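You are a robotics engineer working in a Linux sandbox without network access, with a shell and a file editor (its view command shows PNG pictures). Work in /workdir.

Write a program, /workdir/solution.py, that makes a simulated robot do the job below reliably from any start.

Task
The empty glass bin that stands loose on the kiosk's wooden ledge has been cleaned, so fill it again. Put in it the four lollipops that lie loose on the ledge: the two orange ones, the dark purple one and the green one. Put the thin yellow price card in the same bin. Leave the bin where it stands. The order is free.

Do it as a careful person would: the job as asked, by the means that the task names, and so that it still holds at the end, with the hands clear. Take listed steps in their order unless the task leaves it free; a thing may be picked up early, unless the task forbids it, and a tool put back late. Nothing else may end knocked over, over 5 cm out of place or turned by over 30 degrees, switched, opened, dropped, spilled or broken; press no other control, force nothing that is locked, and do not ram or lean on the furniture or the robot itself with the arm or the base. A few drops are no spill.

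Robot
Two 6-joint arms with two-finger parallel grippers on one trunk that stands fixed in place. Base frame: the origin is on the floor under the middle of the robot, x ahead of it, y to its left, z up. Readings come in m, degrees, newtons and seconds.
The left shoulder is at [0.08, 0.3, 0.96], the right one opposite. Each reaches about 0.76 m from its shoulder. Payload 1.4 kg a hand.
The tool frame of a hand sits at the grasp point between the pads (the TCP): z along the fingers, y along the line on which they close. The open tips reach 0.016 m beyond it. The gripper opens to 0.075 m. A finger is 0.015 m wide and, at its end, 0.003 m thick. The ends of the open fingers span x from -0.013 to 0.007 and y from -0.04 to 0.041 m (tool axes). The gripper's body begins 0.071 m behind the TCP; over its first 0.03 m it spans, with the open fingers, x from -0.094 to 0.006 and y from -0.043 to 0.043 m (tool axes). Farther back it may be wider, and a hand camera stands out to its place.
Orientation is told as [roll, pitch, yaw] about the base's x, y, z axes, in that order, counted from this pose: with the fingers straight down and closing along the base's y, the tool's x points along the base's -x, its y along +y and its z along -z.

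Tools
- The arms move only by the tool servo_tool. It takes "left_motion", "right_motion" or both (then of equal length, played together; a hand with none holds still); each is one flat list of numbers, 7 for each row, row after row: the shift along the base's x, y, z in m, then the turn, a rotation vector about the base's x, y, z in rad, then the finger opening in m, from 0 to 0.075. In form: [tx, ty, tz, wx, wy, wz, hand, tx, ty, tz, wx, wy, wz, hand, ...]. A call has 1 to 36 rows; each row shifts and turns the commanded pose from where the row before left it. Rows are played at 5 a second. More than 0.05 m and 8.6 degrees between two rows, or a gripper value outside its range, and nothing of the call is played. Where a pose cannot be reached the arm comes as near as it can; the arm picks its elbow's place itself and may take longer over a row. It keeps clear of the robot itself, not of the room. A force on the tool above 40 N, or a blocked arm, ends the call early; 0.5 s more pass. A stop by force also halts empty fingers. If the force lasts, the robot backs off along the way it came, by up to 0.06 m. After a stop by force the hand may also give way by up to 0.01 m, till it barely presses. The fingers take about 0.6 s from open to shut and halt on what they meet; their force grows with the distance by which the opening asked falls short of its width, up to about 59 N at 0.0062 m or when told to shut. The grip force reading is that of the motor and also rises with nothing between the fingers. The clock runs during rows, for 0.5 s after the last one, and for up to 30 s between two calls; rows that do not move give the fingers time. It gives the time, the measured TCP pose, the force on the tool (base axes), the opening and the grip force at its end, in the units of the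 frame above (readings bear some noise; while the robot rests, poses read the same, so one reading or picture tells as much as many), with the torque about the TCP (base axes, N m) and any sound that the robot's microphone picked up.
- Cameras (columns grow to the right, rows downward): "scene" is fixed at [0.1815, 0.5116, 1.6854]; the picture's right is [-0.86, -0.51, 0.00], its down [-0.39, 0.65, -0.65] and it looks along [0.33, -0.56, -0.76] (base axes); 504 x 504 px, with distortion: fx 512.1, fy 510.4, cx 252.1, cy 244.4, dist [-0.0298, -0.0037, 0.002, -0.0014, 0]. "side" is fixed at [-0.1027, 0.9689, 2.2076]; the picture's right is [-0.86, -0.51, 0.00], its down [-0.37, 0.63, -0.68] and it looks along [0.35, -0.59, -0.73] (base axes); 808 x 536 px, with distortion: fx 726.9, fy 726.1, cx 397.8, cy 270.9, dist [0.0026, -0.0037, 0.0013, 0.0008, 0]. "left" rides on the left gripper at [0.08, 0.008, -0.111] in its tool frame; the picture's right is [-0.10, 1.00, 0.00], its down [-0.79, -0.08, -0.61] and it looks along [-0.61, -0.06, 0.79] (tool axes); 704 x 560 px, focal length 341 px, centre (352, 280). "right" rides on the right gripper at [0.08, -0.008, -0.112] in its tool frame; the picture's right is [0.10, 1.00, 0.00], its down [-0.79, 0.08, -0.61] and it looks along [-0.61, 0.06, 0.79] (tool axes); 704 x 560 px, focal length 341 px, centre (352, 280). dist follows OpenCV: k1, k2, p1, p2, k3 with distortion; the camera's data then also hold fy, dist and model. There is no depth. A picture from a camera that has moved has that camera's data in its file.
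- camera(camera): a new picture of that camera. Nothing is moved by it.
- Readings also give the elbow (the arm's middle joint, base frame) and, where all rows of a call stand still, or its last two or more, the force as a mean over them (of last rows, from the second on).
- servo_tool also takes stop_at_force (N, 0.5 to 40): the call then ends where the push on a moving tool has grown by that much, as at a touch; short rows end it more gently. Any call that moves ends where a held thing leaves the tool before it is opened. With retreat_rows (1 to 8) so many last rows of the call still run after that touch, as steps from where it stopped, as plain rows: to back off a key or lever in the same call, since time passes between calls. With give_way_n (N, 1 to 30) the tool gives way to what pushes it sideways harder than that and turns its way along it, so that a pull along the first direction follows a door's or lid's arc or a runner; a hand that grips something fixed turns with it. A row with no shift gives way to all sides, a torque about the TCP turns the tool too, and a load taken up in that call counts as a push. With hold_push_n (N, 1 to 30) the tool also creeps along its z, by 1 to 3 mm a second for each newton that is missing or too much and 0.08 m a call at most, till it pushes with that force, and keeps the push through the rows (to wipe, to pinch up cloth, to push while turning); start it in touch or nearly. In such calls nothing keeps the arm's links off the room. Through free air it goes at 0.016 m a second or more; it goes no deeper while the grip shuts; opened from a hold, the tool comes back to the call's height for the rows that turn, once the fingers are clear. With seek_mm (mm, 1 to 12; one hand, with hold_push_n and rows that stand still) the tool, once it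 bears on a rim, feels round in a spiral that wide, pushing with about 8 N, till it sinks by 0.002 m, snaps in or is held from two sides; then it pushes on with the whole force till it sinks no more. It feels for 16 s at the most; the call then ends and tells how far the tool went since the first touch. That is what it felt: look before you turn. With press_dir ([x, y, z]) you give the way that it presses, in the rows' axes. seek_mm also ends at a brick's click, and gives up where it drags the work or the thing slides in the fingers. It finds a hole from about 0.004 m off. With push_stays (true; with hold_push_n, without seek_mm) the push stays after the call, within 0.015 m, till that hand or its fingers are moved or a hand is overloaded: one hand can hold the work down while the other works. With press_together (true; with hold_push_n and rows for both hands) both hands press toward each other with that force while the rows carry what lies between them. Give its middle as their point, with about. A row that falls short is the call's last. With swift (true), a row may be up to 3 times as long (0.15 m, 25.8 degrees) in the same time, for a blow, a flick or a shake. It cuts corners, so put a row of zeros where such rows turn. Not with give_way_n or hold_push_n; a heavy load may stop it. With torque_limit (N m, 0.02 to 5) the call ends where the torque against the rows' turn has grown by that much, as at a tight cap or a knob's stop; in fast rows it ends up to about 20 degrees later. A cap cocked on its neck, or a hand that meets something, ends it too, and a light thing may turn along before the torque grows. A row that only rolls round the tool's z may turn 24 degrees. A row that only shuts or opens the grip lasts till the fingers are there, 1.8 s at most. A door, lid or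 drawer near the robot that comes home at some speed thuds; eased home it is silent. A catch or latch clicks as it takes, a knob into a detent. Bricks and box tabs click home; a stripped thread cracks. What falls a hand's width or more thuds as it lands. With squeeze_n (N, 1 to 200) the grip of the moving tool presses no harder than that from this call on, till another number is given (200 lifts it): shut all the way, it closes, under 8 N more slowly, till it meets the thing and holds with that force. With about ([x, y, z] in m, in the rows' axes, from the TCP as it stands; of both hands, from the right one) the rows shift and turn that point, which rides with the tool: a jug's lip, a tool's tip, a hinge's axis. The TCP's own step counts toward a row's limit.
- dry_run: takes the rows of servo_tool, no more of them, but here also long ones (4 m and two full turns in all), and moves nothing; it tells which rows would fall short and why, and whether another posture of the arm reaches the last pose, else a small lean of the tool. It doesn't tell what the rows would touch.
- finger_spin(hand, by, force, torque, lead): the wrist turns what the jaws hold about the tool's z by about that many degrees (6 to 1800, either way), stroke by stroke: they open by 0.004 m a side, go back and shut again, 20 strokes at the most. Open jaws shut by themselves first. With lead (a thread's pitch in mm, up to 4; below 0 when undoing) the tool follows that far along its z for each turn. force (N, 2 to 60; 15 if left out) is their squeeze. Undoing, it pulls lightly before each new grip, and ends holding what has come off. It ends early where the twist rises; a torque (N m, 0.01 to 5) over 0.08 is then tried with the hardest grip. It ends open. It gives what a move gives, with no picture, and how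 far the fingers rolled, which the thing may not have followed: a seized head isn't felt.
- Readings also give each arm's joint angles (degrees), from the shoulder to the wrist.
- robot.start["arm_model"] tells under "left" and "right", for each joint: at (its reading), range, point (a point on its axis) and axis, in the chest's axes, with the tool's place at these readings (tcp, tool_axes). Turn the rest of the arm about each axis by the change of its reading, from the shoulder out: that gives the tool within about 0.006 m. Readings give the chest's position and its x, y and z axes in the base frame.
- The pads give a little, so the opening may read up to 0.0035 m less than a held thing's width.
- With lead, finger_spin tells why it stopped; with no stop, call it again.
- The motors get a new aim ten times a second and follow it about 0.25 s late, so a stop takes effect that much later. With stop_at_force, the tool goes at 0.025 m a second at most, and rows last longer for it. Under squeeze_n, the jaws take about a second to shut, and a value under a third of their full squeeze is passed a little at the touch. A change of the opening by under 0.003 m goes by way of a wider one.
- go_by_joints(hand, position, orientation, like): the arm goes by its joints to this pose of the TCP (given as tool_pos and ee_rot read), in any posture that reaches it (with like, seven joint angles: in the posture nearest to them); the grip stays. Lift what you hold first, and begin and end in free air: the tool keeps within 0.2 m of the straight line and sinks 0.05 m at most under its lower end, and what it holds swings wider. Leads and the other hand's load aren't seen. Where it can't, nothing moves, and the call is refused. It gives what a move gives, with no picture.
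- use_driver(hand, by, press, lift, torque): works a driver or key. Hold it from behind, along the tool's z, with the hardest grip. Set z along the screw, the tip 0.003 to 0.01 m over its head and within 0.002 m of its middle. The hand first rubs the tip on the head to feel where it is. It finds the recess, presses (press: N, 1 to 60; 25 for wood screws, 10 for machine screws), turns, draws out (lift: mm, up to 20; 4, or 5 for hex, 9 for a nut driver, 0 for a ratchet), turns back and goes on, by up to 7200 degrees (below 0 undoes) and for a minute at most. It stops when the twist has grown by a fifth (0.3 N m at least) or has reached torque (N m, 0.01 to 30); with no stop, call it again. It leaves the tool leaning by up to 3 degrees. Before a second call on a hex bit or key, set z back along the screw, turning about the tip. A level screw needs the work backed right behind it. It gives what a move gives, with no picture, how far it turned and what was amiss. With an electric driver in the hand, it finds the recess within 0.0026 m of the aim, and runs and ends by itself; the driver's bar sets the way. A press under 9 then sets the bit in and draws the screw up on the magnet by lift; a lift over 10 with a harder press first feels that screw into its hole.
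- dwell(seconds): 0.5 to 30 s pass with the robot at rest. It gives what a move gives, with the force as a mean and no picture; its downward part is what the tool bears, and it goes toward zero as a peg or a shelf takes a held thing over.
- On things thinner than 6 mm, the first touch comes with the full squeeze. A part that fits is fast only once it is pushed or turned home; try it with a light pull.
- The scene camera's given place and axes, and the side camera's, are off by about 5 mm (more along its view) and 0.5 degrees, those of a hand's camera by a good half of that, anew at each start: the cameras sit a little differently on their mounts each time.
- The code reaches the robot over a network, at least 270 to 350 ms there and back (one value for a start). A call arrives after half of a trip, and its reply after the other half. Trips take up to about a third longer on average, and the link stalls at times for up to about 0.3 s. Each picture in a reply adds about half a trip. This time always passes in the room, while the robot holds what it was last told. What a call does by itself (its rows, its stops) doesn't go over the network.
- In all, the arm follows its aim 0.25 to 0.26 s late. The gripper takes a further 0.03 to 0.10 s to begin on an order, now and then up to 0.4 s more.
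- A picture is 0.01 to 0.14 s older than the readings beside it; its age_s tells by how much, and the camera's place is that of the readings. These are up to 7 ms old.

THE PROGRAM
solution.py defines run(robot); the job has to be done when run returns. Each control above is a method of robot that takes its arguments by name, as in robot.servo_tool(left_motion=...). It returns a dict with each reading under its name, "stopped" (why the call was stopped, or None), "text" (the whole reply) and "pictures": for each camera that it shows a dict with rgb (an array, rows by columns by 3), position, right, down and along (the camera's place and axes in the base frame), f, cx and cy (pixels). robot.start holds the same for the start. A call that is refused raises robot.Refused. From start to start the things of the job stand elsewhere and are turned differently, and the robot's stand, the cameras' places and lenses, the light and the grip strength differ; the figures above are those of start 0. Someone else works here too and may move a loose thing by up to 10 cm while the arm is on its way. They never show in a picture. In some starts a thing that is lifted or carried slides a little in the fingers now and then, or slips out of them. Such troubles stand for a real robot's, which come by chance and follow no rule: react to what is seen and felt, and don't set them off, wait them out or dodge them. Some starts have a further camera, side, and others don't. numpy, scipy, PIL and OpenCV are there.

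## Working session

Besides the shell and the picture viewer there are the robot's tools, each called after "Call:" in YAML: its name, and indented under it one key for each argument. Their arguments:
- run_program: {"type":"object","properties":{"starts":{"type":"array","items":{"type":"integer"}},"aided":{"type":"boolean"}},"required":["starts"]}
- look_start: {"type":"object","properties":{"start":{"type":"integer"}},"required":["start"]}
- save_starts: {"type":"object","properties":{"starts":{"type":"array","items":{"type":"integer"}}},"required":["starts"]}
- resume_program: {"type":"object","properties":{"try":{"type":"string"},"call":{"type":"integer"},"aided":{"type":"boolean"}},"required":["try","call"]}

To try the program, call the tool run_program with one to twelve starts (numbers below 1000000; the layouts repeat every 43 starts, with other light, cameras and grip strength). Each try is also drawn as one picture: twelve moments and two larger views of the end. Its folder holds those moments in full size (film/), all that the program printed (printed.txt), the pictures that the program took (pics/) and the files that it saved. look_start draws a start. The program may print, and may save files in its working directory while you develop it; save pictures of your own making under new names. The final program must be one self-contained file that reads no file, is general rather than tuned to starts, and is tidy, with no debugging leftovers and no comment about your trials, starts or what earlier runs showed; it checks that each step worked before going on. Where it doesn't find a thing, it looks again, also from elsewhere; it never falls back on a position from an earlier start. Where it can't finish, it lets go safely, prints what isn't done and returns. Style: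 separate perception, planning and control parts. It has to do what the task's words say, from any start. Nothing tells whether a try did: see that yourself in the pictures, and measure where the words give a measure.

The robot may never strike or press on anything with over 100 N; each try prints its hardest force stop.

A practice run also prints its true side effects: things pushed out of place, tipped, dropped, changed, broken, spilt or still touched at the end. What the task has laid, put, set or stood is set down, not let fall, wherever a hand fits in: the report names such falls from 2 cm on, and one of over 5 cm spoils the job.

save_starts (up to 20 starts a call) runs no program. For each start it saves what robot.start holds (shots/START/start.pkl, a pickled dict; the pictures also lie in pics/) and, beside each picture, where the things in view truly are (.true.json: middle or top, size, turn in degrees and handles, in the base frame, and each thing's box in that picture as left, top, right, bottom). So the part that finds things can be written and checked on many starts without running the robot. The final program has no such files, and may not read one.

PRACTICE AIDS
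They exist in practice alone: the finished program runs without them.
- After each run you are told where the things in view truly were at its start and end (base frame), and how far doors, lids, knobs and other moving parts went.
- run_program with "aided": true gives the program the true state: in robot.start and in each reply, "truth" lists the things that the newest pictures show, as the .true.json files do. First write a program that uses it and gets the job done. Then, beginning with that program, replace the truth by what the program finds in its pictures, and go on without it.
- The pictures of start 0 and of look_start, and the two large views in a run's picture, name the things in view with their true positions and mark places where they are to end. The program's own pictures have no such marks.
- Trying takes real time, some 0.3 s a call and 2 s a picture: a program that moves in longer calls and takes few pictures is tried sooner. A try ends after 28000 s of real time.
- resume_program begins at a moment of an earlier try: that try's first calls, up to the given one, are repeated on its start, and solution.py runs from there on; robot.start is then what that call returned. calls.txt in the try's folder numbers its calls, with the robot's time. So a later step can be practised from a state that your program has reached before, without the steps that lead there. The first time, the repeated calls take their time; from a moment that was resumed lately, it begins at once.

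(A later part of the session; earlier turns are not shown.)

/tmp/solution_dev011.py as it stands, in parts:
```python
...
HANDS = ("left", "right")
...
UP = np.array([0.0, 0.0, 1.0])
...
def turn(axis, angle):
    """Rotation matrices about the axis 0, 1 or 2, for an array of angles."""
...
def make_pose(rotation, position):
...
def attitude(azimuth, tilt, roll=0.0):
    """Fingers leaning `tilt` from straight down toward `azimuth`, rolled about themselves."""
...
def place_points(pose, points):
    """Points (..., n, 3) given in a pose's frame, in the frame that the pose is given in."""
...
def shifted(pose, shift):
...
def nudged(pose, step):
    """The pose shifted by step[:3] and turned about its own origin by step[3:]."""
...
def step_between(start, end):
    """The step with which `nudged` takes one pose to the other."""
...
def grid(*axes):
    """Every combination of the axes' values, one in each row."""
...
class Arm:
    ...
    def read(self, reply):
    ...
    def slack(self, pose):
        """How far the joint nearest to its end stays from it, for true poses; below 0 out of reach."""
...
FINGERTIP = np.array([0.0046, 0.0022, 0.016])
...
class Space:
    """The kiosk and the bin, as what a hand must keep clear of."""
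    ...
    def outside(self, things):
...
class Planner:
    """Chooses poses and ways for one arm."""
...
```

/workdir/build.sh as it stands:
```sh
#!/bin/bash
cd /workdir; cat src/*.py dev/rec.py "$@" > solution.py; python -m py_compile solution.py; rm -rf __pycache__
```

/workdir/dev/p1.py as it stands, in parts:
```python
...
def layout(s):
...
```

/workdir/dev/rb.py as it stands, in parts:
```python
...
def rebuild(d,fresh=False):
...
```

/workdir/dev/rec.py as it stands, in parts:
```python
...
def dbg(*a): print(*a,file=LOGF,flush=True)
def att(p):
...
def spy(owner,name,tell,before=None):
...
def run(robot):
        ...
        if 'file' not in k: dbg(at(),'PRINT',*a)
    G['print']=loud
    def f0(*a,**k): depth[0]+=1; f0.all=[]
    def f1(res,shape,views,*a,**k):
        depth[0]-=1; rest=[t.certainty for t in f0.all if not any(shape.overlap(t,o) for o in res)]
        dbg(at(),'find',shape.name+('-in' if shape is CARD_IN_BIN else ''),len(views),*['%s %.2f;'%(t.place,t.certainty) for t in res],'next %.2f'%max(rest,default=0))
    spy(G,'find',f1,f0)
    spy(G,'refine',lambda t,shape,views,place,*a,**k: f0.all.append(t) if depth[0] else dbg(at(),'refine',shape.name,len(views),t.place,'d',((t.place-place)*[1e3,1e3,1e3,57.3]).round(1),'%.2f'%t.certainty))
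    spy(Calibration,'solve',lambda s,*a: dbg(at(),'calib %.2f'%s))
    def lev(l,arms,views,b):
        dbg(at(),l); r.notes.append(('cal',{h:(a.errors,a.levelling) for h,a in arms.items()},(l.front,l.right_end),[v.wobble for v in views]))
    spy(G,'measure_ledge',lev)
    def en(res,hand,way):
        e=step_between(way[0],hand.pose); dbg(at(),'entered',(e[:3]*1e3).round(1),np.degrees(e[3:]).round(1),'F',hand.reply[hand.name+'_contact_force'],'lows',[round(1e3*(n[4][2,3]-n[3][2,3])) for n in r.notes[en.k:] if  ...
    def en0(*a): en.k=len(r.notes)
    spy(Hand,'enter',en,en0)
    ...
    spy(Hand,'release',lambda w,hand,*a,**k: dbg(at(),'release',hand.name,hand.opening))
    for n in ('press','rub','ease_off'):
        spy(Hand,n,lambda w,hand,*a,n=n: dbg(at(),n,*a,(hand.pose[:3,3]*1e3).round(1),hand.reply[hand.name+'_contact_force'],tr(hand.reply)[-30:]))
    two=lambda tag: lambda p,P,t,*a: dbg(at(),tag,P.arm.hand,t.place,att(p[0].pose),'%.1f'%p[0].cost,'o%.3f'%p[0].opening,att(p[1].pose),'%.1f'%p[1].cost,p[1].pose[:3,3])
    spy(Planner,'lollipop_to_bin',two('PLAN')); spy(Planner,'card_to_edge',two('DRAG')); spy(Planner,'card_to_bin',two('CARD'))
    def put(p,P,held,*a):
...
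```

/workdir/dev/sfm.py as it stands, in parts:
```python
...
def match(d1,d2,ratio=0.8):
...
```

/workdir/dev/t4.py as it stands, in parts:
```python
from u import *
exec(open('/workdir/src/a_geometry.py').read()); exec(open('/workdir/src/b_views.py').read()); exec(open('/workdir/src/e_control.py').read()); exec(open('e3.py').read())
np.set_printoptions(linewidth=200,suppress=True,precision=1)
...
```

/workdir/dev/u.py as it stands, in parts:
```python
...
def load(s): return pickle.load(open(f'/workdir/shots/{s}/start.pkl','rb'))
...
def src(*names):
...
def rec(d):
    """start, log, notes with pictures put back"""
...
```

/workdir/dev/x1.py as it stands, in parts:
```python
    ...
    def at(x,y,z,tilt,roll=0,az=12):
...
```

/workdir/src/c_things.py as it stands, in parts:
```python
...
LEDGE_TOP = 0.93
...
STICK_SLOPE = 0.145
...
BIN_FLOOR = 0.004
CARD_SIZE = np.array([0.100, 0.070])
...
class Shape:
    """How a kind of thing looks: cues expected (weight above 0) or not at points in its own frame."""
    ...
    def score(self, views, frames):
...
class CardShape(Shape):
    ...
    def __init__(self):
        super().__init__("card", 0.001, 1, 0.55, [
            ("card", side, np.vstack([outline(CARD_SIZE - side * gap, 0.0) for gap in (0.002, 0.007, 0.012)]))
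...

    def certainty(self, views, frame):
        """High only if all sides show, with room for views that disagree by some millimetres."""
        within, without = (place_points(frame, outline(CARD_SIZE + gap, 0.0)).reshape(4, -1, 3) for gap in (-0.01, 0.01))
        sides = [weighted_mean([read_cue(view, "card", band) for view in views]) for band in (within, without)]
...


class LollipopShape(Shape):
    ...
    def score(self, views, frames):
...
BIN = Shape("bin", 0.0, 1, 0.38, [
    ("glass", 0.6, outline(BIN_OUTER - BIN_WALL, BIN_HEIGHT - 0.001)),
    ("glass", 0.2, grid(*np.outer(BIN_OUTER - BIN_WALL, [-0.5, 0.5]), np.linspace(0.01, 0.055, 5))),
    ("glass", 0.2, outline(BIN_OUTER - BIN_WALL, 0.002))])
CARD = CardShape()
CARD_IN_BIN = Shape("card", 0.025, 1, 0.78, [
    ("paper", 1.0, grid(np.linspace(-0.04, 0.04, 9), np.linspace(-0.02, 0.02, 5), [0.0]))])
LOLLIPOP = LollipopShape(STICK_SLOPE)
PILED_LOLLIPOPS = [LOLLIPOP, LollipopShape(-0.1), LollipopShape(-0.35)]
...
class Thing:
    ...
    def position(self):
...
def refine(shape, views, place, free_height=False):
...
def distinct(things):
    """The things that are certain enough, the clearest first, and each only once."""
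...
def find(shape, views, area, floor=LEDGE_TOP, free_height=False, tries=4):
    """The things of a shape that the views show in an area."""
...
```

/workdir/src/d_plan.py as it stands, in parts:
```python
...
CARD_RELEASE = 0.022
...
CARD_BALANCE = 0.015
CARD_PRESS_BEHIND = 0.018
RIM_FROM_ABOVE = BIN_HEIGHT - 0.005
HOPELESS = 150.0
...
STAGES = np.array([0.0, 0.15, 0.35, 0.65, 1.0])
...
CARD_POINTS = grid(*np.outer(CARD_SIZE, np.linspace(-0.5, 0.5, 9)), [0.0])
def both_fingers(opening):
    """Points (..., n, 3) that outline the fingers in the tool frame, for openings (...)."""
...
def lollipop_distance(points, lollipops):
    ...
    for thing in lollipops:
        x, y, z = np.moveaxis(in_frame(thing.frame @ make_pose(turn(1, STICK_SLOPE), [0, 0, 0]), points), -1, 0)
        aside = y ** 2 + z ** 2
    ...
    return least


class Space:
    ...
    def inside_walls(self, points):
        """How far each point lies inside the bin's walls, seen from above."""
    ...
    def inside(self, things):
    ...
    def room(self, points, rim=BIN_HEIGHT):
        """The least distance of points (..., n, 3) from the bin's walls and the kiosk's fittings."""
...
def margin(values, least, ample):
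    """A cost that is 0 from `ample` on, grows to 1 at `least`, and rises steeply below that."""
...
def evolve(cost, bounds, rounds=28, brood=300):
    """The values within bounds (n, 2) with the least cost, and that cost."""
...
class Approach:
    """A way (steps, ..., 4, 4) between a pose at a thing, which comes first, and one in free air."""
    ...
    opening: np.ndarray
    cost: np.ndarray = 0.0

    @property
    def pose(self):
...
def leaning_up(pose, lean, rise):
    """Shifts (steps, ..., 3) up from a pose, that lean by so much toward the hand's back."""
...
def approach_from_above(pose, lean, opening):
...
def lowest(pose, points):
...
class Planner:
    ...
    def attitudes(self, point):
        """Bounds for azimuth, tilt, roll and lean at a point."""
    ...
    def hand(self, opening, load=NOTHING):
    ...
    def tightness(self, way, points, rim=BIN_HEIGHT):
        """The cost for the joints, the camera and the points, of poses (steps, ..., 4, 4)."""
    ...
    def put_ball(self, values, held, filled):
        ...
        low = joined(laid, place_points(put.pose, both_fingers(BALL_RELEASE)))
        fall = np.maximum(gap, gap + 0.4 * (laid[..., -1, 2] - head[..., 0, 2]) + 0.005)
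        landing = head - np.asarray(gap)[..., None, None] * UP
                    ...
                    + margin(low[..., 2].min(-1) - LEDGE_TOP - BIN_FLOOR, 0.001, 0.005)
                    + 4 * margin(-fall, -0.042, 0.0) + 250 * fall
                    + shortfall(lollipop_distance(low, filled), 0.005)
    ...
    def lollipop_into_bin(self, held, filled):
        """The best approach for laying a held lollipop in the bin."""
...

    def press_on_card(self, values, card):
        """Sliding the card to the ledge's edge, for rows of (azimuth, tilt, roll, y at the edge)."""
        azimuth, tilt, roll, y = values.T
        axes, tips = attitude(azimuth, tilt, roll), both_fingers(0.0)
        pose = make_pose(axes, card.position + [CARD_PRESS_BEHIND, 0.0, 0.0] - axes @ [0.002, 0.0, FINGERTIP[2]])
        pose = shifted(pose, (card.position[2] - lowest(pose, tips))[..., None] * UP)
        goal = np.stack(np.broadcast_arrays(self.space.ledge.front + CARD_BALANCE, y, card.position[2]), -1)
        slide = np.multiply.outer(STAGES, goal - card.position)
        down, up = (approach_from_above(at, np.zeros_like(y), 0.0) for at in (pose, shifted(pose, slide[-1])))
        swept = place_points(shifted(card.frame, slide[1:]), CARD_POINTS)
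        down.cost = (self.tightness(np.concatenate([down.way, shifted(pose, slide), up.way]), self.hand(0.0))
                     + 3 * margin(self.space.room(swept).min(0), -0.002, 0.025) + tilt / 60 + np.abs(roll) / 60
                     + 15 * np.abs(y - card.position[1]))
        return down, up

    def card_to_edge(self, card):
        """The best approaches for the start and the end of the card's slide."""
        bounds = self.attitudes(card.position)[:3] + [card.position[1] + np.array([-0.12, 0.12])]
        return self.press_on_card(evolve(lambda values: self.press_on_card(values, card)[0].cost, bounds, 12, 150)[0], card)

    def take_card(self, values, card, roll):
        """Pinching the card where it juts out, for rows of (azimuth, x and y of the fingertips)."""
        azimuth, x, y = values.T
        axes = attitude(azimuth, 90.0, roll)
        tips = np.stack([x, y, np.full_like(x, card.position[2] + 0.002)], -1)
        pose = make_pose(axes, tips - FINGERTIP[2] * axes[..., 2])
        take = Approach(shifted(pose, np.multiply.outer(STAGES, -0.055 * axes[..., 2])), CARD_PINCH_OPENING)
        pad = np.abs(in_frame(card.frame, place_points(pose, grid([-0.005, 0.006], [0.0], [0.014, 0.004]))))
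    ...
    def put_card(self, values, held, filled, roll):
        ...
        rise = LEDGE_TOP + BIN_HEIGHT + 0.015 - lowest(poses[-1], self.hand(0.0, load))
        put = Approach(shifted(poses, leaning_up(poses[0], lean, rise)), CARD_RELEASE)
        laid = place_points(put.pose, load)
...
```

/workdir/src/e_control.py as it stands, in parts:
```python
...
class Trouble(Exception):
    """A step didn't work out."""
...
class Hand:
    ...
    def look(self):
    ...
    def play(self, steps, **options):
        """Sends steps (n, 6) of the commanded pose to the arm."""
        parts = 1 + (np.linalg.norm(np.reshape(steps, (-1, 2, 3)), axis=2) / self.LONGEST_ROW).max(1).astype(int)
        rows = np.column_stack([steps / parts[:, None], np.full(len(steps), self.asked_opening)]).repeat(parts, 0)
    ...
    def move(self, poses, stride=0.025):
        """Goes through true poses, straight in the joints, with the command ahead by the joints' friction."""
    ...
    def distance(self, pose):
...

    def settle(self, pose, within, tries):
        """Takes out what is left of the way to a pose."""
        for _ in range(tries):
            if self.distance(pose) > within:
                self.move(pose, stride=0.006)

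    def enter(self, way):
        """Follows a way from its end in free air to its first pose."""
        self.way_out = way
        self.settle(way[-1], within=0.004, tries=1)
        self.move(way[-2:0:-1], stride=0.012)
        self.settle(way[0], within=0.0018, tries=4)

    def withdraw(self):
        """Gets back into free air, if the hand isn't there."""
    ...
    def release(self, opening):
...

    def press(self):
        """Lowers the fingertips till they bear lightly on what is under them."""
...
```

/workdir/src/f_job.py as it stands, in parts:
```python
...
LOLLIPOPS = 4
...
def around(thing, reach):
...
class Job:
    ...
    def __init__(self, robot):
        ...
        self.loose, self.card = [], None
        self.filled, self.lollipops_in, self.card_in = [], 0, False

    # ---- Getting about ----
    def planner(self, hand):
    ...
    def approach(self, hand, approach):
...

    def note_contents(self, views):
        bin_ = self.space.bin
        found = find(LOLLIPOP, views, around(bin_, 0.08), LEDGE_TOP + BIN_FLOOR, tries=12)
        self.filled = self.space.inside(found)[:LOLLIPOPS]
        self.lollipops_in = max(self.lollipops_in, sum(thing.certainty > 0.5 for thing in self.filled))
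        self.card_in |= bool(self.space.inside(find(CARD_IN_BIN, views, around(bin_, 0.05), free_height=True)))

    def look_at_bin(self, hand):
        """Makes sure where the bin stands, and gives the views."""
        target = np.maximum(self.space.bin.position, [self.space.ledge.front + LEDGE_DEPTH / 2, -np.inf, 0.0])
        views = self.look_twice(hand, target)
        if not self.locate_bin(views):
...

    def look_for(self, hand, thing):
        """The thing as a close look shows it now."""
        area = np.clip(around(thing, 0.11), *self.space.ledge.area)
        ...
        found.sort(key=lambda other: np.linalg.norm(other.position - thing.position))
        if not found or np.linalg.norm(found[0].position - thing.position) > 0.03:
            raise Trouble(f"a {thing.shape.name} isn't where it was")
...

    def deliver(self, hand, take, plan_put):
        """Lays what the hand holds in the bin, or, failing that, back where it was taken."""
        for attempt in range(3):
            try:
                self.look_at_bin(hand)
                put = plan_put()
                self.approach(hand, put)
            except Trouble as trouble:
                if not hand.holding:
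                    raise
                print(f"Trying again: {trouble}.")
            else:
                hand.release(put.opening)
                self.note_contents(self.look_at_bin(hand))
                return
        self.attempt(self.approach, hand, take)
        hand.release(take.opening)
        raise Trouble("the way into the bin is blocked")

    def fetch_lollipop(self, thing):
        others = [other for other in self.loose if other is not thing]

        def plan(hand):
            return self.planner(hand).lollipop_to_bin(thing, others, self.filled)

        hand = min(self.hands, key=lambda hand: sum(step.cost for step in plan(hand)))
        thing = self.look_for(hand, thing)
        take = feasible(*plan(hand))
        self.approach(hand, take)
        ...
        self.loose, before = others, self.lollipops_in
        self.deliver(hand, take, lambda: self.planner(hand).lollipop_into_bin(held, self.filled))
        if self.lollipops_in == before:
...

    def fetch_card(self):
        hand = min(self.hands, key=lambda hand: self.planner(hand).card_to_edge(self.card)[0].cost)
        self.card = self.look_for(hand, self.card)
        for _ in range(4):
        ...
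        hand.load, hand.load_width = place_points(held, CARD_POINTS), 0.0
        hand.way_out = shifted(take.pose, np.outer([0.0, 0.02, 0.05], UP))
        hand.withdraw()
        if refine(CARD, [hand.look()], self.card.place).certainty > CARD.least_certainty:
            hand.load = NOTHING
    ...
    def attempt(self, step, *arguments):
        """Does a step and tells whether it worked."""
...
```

```bash
cd /workdir; python - <<'E'
def sub(s,a,b):
    assert s.count(a)==1,(s.count(a),a); return s.replace(a,b)
def between(s,a,b,new):
    i=s.index(a); j=s.index(b,i); return s[:i]+new+s[j:]

p='src/c_things.py'; s=open(p).read()
s=sub(s,'"card", 0.001, 1, 0.55','"card", 0.001, 1, 0.65')
s=sub(s,'for gap in (-0.01, 0.01))','for gap in (-0.014, 0.014))')
s=between(s,'CARD_IN_BIN = Shape','LOLLIPOP = Lolli','''CARD_FACE = grid(np.linspace(-0.04, 0.04, 9), np.linspace(-0.02, 0.02, 5), [0.0])
CARDS_IN_BIN = [Shape("card", 0.03, 2, 0.78, [("paper", 1.0, CARD_FACE @ turn(0, lean))]) for lean in (0.0, 1.0)]
''')
open(p,'w').write(s)

p='src/d_plan.py'; s=open(p).read()
s=sub(s,'CARD_PRESS_BEHIND = 0.018\n','CARD_DRAG_TILT = 38.0\nGREATEST_FALL = 0.046\n')
s=sub(s,'thing.frame @ make_pose(turn(1, STICK_SLOPE), [0, 0, 0])','thing.frame @ thing.shape.sloping')
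s=sub(s,'''    cost: np.ndarray = 0.0
''','''    cost: np.ndarray = 0.0
    fall: np.ndarray = 0.0
''')
s=sub(s,'        fall = np.maximum(gap, gap','        put.fall = np.maximum(gap, gap')
s=sub(s,'4 * margin(-fall, -0.042, 0.0) + 250 * fall','4 * margin(GREATEST_FALL - put.fall, 0.004, GREATEST_FALL) + 250 * put.fall')
s=sub(s,'''leaning_up(poses[0], lean, rise)), CARD_RELEASE)''','''leaning_up(poses[0], lean, rise)), CARD_RELEASE, fall=z - 0.02)''')
s=between(s,'    def press_on_card','    def take_card','''    def press_on_card(self, values, card):
        """Sliding the card to the edge, for rows of (azimuth, tilt, roll, x and y on the card, shift along y).

        Only steep fingertips take the card along, and they must stay over the ledge.
        """
        azimuth, tilt, roll, x, y, aside = values.T
        axes, front = attitude(azimuth, tilt, roll), self.space.ledge.front
        spot = place_points(card.frame, np.stack([x, y, np.zeros_like(x)], -1)[..., None, :])[..., 0, :]
        pose = make_pose(axes, spot - axes @ [FINGERTIP[0], 0.0, FINGERTIP[2]])
        pose = shifted(pose, (card.position[2] - lowest(pose, both_fingers(0.0)))[..., None] * UP)
        wanted = card.position[0] - front - CARD_BALANCE
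        pull = np.clip(spot[..., 0] - front - 0.014, 0.0, wanted)
        slide = np.multiply.outer(STAGES, np.stack([-pull, aside, np.zeros_like(x)], -1))
        down, up = (approach_from_above(at, np.zeros_like(x), 0.0) for at in (pose, shifted(pose, slide[-1])))
        swept = place_points(shifted(card.frame, slide[1:]), CARD_POINTS)
        down.cost = (self.tightness(np.concatenate([down.way, shifted(pose, slide), up.way]), self.hand(0.0))
                     + 3 * margin(self.space.room(swept).min(0), -0.002, 0.025) + 15 * np.abs(aside)
                     + 3 * margin(-tilt, -CARD_DRAG_TILT, 12 - CARD_DRAG_TILT) + np.abs(roll) / 30
                     + 8 * (1 - pull / wanted) + margin(spot[..., 0] - pull - front, 0.014, 0.03) + 10 * np.hypot(x, y))
        return down, up

    def card_to_edge(self, card):
        """The best approaches for the start and the end of the card's slide."""
        bounds = self.attitudes(card.position)[:3] + [*np.outer(CARD_SIZE / 2 - 0.012, [-1, 1]), (-0.12, 0.12)]
        return self.press_on_card(evolve(lambda values: self.press_on_card(values, card)[0].cost, bounds, 20, 150)[0], card)

''')
open(p,'w').write(s)

p='src/e_control.py'; s=open(p).read()
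s=between(s,'    def settle','    def enter','''    def settle(self, pose, within, tries):
        """Takes out what is left of the way to a pose; stops pushing where something is in the way."""
        pushed, gap = np.zeros(6), np.inf
        for _ in range(tries):
            if self.distance(pose) <= within:
                return
            self.move(pose, stride=0.006)
            pushed += step_between(self.pose, pose)
            if self.distance(pose) > max(0.005, 0.8 * gap):
                self.play([-pushed])
                return
            gap = self.distance(pose)

''')
s=sub(s,'''        parts = 1 + (np.linalg''','''        steps = np.asarray(steps)
        parts = 1 + (np.linalg''')
i=s.index('    def press(self)')
s=s[:i]+'''    def drag(self, shift, nearest):
        """Presses lightly on what is under the fingertips and draws it by (x, y), not past x = `nearest`.

        The wrist gives way under the pull, so each stroke also turns it back.
        """
        aim = first = self.pose
        try:
            self.play(np.zeros((8, 6)), **self.PRESSING)
            goal = shifted(first, [*shift, 0.0])
            goal[0, 3] = max(goal[0, 3] + self.pose[0, 3] - first[0, 3], nearest)
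            for _ in range(30):
                step = step_between(self.pose, goal) * [1, 1, 0, 1, 1, 1]
                if step[0] > -0.002 or np.linalg.norm((aim - self.pose)[:2, 3]) > 0.05:
                    break
                step[:3] *= min(1.0, 0.012 / np.linalg.norm(step[:3]))
                aim = nudged(aim, step)
                self.play(np.tile(step / 7, (7, 1)), **self.PRESSING)
        finally:
            self.ease_off(step_between(aim, self.pose) * [1, 1, 0, 1, 1, 1])

    def ease_off(self, slack):
        """Ends a press: takes the pull off together with the push, so that nothing springs, and rises."""
        low, rise = self.pose[2, 3], np.array([0.0, 0.0, 0.004, 0.0, 0.0, 0.0])
        self.play(np.tile(slack / 6 + rise, (6, 1)))
        for _ in range(6):
            if self.pose[2, 3] < low + 0.012:
                self.play(np.tile(rise, (4, 1)))
        self.lag = np.zeros(6)
'''
open(p,'w').write(s)

p='src/f_job.py'; s=open(p).read()
s=sub(s,'''        self.filled, self.lollipops_in, self.card_in = [], 0, False
''','''        self.filled, self.lollipops_in, self.card_in = [], 0, False
''')
s=between(s,'    def note_contents','    def look_at_bin','''    def note_contents(self, views):
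        def in_bin(shapes, reach, tries):
            area, floor = around(self.space.bin, reach), LEDGE_TOP + BIN_FLOOR
            return self.space.inside(distinct(
                thing for shape in shapes for thing in find(shape, views, area, floor, True, tries)))

        self.filled = in_bin(PILED_LOLLIPOPS, 0.08, 8)[:LOLLIPOPS]
        self.lollipops_in = max(self.lollipops_in, sum(thing.certainty > 0.5 for thing in self.filled))
        self.card_in |= bool(in_bin(CARDS_IN_BIN, 0.05, 4))

''')
s=between(s,'    def deliver','    def fetch_lollipop','''    def deliver(self, hand, take, plan_put):
        """Lays what the hand holds in the bin, or, failing that, back where it was taken.

        Tells whether the place where it was let go is within the bin, as a new look shows that.
        """
        way_back = Approach(hand.way_out, take.opening)
        for _ in range(3):
            try:
                self.look_at_bin(hand)
                put = plan_put()
                self.approach(hand, put)
                if put.fall + (hand.pose - put.pose)[2, 3] > GREATEST_FALL:
                    raise Trouble("the hand didn't get low enough in the bin")
            except Trouble as trouble:
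                if not hand.holding:
                    raise
                print(f"Trying again: {trouble}.")
            else:
                laid = place_points(hand.pose, hand.load.mean(0, keepdims=True))
                hand.release(put.opening)
                self.note_contents(self.look_at_bin(hand))
                return self.space.inside_walls(laid)[0] > 0
        self.attempt(self.approach, hand, way_back)
        hand.release(take.opening)
        hand.way_out = take.way
        raise Trouble("the way into the bin is blocked")

''')
s=between(s,'        self.deliver(hand, take, lambda: self.planner(hand).lollipop','    def fetch_card','''        if not self.deliver(hand, take, lambda: self.planner(hand).lollipop_into_bin(held, self.filled)):
            raise Trouble("a lollipop was let go beside the bin")
        self.lollipops_in = max(self.lollipops_in, before + 1)

    def slide_card(self, hand):
        """Draws the card toward the ledge's edge under the shut fingertips."""
        down, up = self.planner(hand).card_to_edge(self.card)
        self.approach(hand, Approach(shifted(down.way, 0.007 * UP), 0.0, down.cost))
        view = hand.look()
        seen = refine(CARD, [view], self.card.place, free_height=True)
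        if np.linalg.norm(seen.position - self.card.position) > 0.015 or CARD.score([view], seen.frame) < 0.25:
            raise Trouble("the card isn't under the fingertips")
        try:
            hand.drag((up.pose - down.pose)[:2, 3], nearest=up.pose[0, 3] - 0.002)
        finally:
            moved = (hand.pose - down.pose)[:3, 3] * [1.0, 1.0, 0.0]
            hand.way_out = shifted(down.way, moved)
            self.card.place[:3] += moved

''')
s=sub(s,'''    def look_for(self, hand, thing):
        """The thing as a close look shows it now."""''','''    def look_for(self, hand, thing, within):
        """The thing as a close look shows it now, if it is no farther than that from where it was."""''')
s=sub(s,'found[0].position - thing.position) > 0.03','found[0].position - thing.position) > within')
s=sub(s,'thing = self.look_for(hand, thing)','thing = self.look_for(hand, thing, 0.03)')
s=s.replace('self.look_for(hand, self.card)','self.look_for(hand, self.card, 0.1)')
s=sub(s,'''        hand.way_out = shifted(take.pose, np.outer([0.0, 0.02, 0.05], UP))
        hand.withdraw()
        if refine(CARD, [hand.look()], self.card.place).certainty > CARD.least_certainty:''','''        hand.way_out = shifted(take.pose, np.outer([0.0, 0.02, 0.05], UP))
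        hand.move(hand.way_out[1:], stride=0.012)
        if CARD.score([view := hand.look()], refine(CARD, [view], self.card.place).frame) > 0.5:''')
open(p,'w').write(s)
E
sed -n '/def withdraw/,/def grip/p' src/e_control.py; sed -n '/def fetch_card/,$p' src/f_job.py
```

```text
    def withdraw(self):
        """Gets back into free air, if the hand isn't there."""
        if self.way_out is not None:
            passed = min(self.distance(self.way_out).argmin() + 1, len(self.way_out) - 1)
            self.move(self.way_out[passed:], stride=0.012)
            self.way_out = None

    def grip(self, squeeze):
    def fetch_card(self):
        hand = min(self.hands, key=lambda hand: self.planner(hand).card_to_edge(self.card)[0].cost)
        self.card = self.look_for(hand, self.card, 0.1)
        for _ in range(4):
            if self.card.position[0] < self.space.ledge.front + CARD_BALANCE + 0.006:
                break
            self.slide_card(hand)
            self.card = self.look_for(hand, self.card, 0.1)
        take = feasible(*self.planner(hand).card_to_bin(self.card, self.filled))
        self.approach(hand, take)
        hand.grip(FULL_SQUEEZE)
        held = np.linalg.inv(take.pose) @ self.card.frame
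        hand.load, hand.load_width = place_points(held, CARD_POINTS), 0.0
        hand.way_out = shifted(take.pose, np.outer([0.0, 0.02, 0.05], UP))
        hand.move(hand.way_out[1:], stride=0.012)
        if CARD.score([view := hand.look()], refine(CARD, [view], self.card.place).frame) > 0.5:
            hand.load = NOTHING
            raise Trouble("the fingers missed the card")
        self.card = None
        roll = 90.0 * np.sign(take.pose[2, 1])
        self.deliver(hand, take, lambda: self.planner(hand).card_into_bin(held, self.filled, roll))
        if not self.card_in:
            raise Trouble("the card that was laid in the bin isn't seen there")

    # ---- The whole ----

    def attempt(self, step, *arguments):
        """Does a step and tells whether it worked."""
        try:
            step(*arguments)
        except Trouble as trouble:
            print(f"Setback: {trouble}.")
            return False
        return True

    @property
    def undone(self):
        missing = max(LOLLIPOPS - self.lollipops_in, len(self.loose))
        return ([f"{missing} of the lollipops"] if missing else []) + (["the price card"] if self.card or not self.card_in else [])

    def work(self):
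        for round_ in range(ROUNDS):
            if not self.attempt(self.scan, np.array(OTHER_VIEWS[round_ % len(OTHER_VIEWS)])):
                continue
            if not self.undone or round_ == ROUNDS - 1 or (round_ > 2 and not self.loose and not self.card):
                return
            for thing in sorted(self.loose, key=lambda thing: thing.position[0]):
                self.attempt(self.fetch_lollipop, thing)
            if self.card and (self.lollipops_in >= LOLLIPOPS or round_ > 1):
                self.attempt(self.fetch_card)


def main(robot):
    job = Job(robot)
    if job.attempt(job.survey):
        job.work()
        any(job.attempt(job.park) for _ in range(3))
    print(f"Not seen in the bin: {' and '.join(job.undone)}." if job.undone else "The lollipops and the card are in the bin.")
```

```bash
cd /workdir; cat > dev/ed.py <<'E'
def sub(s,a,b):
    assert s.count(a)==1,(s.count(a),a); return s.replace(a,b)
def between(s,a,b,new):
    i=s.index(a); j=s.index(b,i); return s[:i]+new+s[j:]
class F:
    def __init__(s,p): s.p='/workdir/'+p; s.s=open(s.p).read()
    def sub(s,a,b): s.s=sub(s.s,a,b); return s
    def between(s,a,b,n): s.s=between(s.s,a,b,n); return s
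    def save(s): open(s.p,'w').write(s.s)
E
cd dev; python - <<'E'
from ed import *
F('src/e_control.py').between('    def drag(','            for _ in range(30)','''    def drag(self, goal):
        """Presses lightly on what is under the fingertips and draws it toward the robot, to below a pose.

        The wrist gives way under the pull, so each stroke also turns it back.
        """
        aim = self.pose
        try:
            self.play(np.zeros((8, 6)), **self.PRESSING)
''').save()
F('src/f_job.py').sub('hand.drag((up.pose - down.pose)[:2, 3], nearest=up.pose[0, 3] - 0.002)','hand.drag(up.pose)').sub(
'if CARD.score([view := hand.look()], refine(CARD, [view], self.card.place).frame) > 0.5:','if refine(CARD, [hand.look()], self.card.place).certainty > CARD.least_certainty:').save()
F('dev/rec.py').between("    for n in ('press'","    two=","""    spy(Hand,'play',lambda w,hand,steps,**k: 'hold_push_n' in k and dbg(at(),'rub',(np.sum(steps,0)*np.r_[[1e3]*3,[57.3]*3]).round(0),(hand.pose[:3,3]*1e3).round(1),att(hand.pose),hand.reply[hand.name+'_contact_force']))
    spy(Hand,'ease_off',lambda w,hand,sl: dbg(at(),'ease_off',(sl*np.r_[[1e3]*3,[57.3]*3]).round(0),(hand.pose[:3,3]*1e3).round(1),att(hand.pose)))
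""").sub("('-in' if shape is CARD_IN_BIN else '')","('-in' if len(a)>1 else '')").sub("'%.1f'%p[1].cost,p[1].pose[:3,3])","'%.1f'%p[1].cost,p[0].pose[:3,3],p[1].pose[:3,3])").sub("dbg(at(),'find',","(len(a)<2 or shape in (BIN,)) and dbg(at(),'find',").sub("    spy(Calibration,","    spy(Job,'note_contents',lambda x,j,vs: dbg(at(),'contents',['%.2f'%t.certainty for t in j.filled],j.lollipops_in,j.card_in))\n    spy(Calibration,").save()
E
sed -i 's/or shape in (BIN,))/or shape is BIN)/' rec.py
cat > p6.py <<'E'
from p1 import *
from u import *
src(); import p1; vars(p1).update({k:v for k,v in globals().items() if not k.startswith('__')})
for s in map(int,sys.argv[1:]):
    arms,ledge,b,L,card=layout(s); sp=Space(ledge,b); out=''
    for k in range(4):
        if card.position[0]<ledge.front+CARD_BALANCE+0.006: break
        P={h:Planner(arms[h],sp).card_to_edge(card) for h in HANDS}; h=min(P,key=lambda h:P[h][0].cost); d,u=P[h]
        out+=f' | {h[0]} {att(d.pose)} c{d.cost:.1f} at {((d.pose[:2,3]-card.position[:2])*1e3).round()} by {((u.pose-d.pose)[:2,3]*1e3).round()} sl{np.degrees(arms[h].slack(d.pose)):.0f}'
        card.place[:2]+=(u.pose-d.pose)[:2,3]
    print(s,'%.2f'%ledge.front,out,flush=True)
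E
cat > c8.py <<'E'
from rb import *
for d in sys.argv[1:]:
    arms,sp,V=rebuild(d); n=0; print('\n==',d)
    for l in open(f'/workdir/runs/{d}/dbg.txt'):
        if '] release' in l: n+=1
        m=re.match(r'\[c\d+ p(\d+)\] find (card-in|card) (2|12) ',l)
        if not m: continue
        k,c=int(m[1]),int(m[3]); vs=V[k-c:k]
        for sh in CARDS_IN_BIN+[CARD]: sh.least_certainty=0.1
        if m[2]=='card-in':
            sp.bin=find(BIN,vs,sp.ledge.area)[0]
            print(f'{c}n{n}:'+'/'.join('%.2f'%max([t.certainty for t in sp.inside(find(sh,vs,around(sp.bin,0.05),LEDGE_TOP+BIN_FLOOR,True,4))],default=0) for sh in CARDS_IN_BIN),end=' ')
        elif '51' in d or '45' in d: print('C'+','.join('%.2f'%t.certainty for t in sp.outside(find(CARD,vs,sp.ledge.area))[:2]),end=' ')
        for v in vs: v.__dict__.pop('cues',None)
E
export OMP_NUM_THREADS=1; (python c8.py 011_start{44,45,47,51,71} > /tmp/o1 2>&1 &  python p6.py 0 3 4 8 9 10 12 21 22 23 25 26 28 31 34 > /tmp/o2 2>&1; wait); cat /tmp/o1 /tmp/o2
```

```text
== 011_start44
12n0:0.42/0.55 2n1:0.29/0.35 2n2:0.28/0.32 2n3:0.27/0.36 12n4:0.25/0.31 12n4:0.30/0.40 2n5:1.00/1.00 12n5:1.00/0.99 
== 011_start45
12n0:0.39/0.49 C0.82,0.52 2n1:0.29/0.32 2n2:0.26/0.39 2n3:0.29/0.33 2n4:0.21/0.28 C0.98,0.59 C0.93,0.48 12n5:0.55/0.75 C0.56,0.28 12n5:0.62/0.85 C0.51,0.39 12n5:0.57/0.74 C0.54,0.38 
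== 011_start47
12n0:0.33/0.39 2n1:0.52/0.62 2n2:0.21/0.27 2n3:0.22/0.30 12n4:0.23/0.29 12n4:0.30/0.37 2n5:1.00/1.00 12n5:0.99/1.00 
== 011_start51
12n0:0.50/0.61 C0.92,0.50 2n1:0.51/0.62 2n2:0.50/0.63 2n3:0.56/0.60 2n4:0.38/0.45 C0.96,0.39 12n4:0.33/0.41 C0.92,0.54 C0.96,0.56 C0.94,0.51 12n4:0.64/0.66 C0.93,0.51 C0.95,0.37 12n4:0.43/0.47 C0.95,0.57 C0.96,0.39 12n4:0.36/0.40 C0.95,0.55 C0.96,0.44 C0.97 C0.95 12n4:0.61/0.64 C0.94,0.50 C0.97,0.40 12n4:0.43/0.47 C0.96,0.57 
== 011_start71
12n0:0.43/0.47 2n1:0.31/0.40 2n2:0.31/0.44 2n3:0.29/0.43 2n4:0.42/0.44 12n4:0.30/0.42 12n4:0.34/0.45 2n5:0.96/0.98 12n5:0.91/0.95 0 0.50  | r 8/28/0 c0.6 at [8. 1.] by [-30.   2.] sl38
3 0.50  | r 0/35/1 c2.7 at [-0.  8.] by [-68.   5.] sl39
4 0.45  | r 3/26/0 c0.5 at [11.  4.] by [-30.   0.] sl40
8 0.55  | r 26/31/-60 c2.9 at [  1. -19.] by [-27.  -1.] sl40
9 0.50  | r 1/35/0 c2.7 at [1. 2.] by [-66.   4.] sl40
10 0.50  | r 23/29/0 c0.6 at [  8. -28.] by [-20.  -1.] sl40
12 0.55  | r 17/35/-59 c5.4 at [ -7. -14.] by [-47.   1.] sl38
21 0.50  | r 20/28/0 c0.4 at [  8. -14.] by [-13.   1.] sl39
22 0.55  | r 16/36/-60 c6.3 at [-16. -20.] by [-52.  -0.] sl38 | r 34/30/-50 c2.4 at [  2. -15.] by [-7.  0.] sl40
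23 0.50  | r 9/32/0 c1.3 at [4. 2.] by [-30.   5.] sl41
25 0.55  | r 23/31/-53 c2.8 at [ 2. -4.] by [-30.   3.] sl40
26 0.55  | r 28/31/-60 c3.2 at [  0. -29.] by [-25.   2.] sl39
28 0.55  | r 7/34/0 c1.9 at [ 1. -6.] by [-21.   0.] sl39
31 0.55  | r 24/31/-60 c3.0 at [ -1. -14.] by [-33.  -0.] sl40
34 0.55  | r 3/35/0 c2.7 at [-1. -1.] by [-30.   3.] sl39
```

```bash
cd /workdir/dev; python - <<'E'
from ed import *
F('src/c_things.py').between('CARD_FACE =','LOLLIPOP = Lolli','''CARD_IN_BIN = Shape("card", 0.03, 2, 0.72, [
    ("paper", 1.0, grid(np.linspace(-0.04, 0.04, 9), np.linspace(-0.02, 0.02, 5), [0.0]) @ turn(0, 1.0))])
''').save()
F('src/f_job.py').sub('in_bin(CARDS_IN_BIN, 0.05, 4)','in_bin([CARD_IN_BIN], 0.05, 4)').save()
F('src/d_plan.py').sub('''for rows of (azimuth, tilt, roll, x and y on the card, shift along y).''','''for rows of (azimuth, tilt, lean, x and y on the card, shift along y).''').sub(
'azimuth, tilt, roll, x, y, aside = values.T','azimuth, tilt, lean, x, y, aside = values.T').sub(
'axes, front = attitude(azimuth, tilt, roll), self','axes, front = attitude(azimuth, tilt), self').sub(
'approach_from_above(at, np.zeros_like(x), 0.0)','approach_from_above(at, lean, 0.0)').sub(
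'down.cost = (self.tightness(np.concatenate([down.way','down.cost = (down.cost + self.tightness(np.concatenate([down.way').sub(
' + np.abs(roll) / 30\n','\n').sub(
'''        bounds = self.attitudes(card.position)[:3] + [*np.outer(CARD_SIZE / 2 - 0.012, [-1, 1]), (-0.12, 0.12)]
''','''        azimuths, tilts, _, leans = self.attitudes(card.position)
        bounds = [azimuths, tilts, leans, *np.outer(CARD_SIZE / 2 - 0.012, [-1, 1]), (-0.12, 0.12)]
''').save()
E
export OMP_NUM_THREADS=1;  python p6.py 0 3 4 8 9 10 12 21 22 23 25 26 28 31 34
```

```text
0 0.50  | r 7/27/0 c0.5 at [10. -1.] by [-30.   1.] sl36
3 0.50  | r 1/28/0 c0.8 at [ 9. 10.] by [-68.   0.] sl15
4 0.45  | r -10/26/0 c0.5 at [11.  0.] by [-30.   0.] sl39
8 0.55  | r 11/29/0 c0.7 at [  6. -11.] by [-27.  -1.] sl14
9 0.50  | r 0/28/0 c1.0 at [9. 1.] by [-66.   6.] sl15
10 0.50  | r 22/27/0 c0.3 at [10. -4.] by [-20.  -0.] sl30
12 0.55  | r 9/34/0 c3.1 at [-0. 13.] by [-47.   2.] sl12
21 0.50  | r 17/26/0 c0.2 at [10. -2.] by [-13.  -0.] sl34
22 0.55  | r 5/36/0 c3.1 at [-2.  3.] by [-59.   0.] sl11
23 0.50  | r 11/26/0 c0.6 at [10.  1.] by [-30.   0.] sl24
25 0.55  | r 8/28/0 c0.8 at [7. 2.] by [-30.   0.] sl14
26 0.55  | r 12/31/0 c1.1 at [ 4. -5.] by [-25.  -0.] sl13
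28 0.55  | r 9/27/0 c0.4 at [ 9. -4.] by [-21.  -0.] sl15
31 0.55  | r 9/30/0 c0.8 at [ 5. -1.] by [-33.   0.] sl14
34 0.55  | r 6/28/0 c0.8 at [8. 0.] by [-30.   0.] sl14
```

```bash
cd /workdir; ./build.sh; grep -c truth src/*.py
```

```text
src/a_geometry.py:0
src/b_views.py:0
src/c_things.py:0
src/d_plan.py:0
src/e_control.py:0
src/f_job.py:0
```

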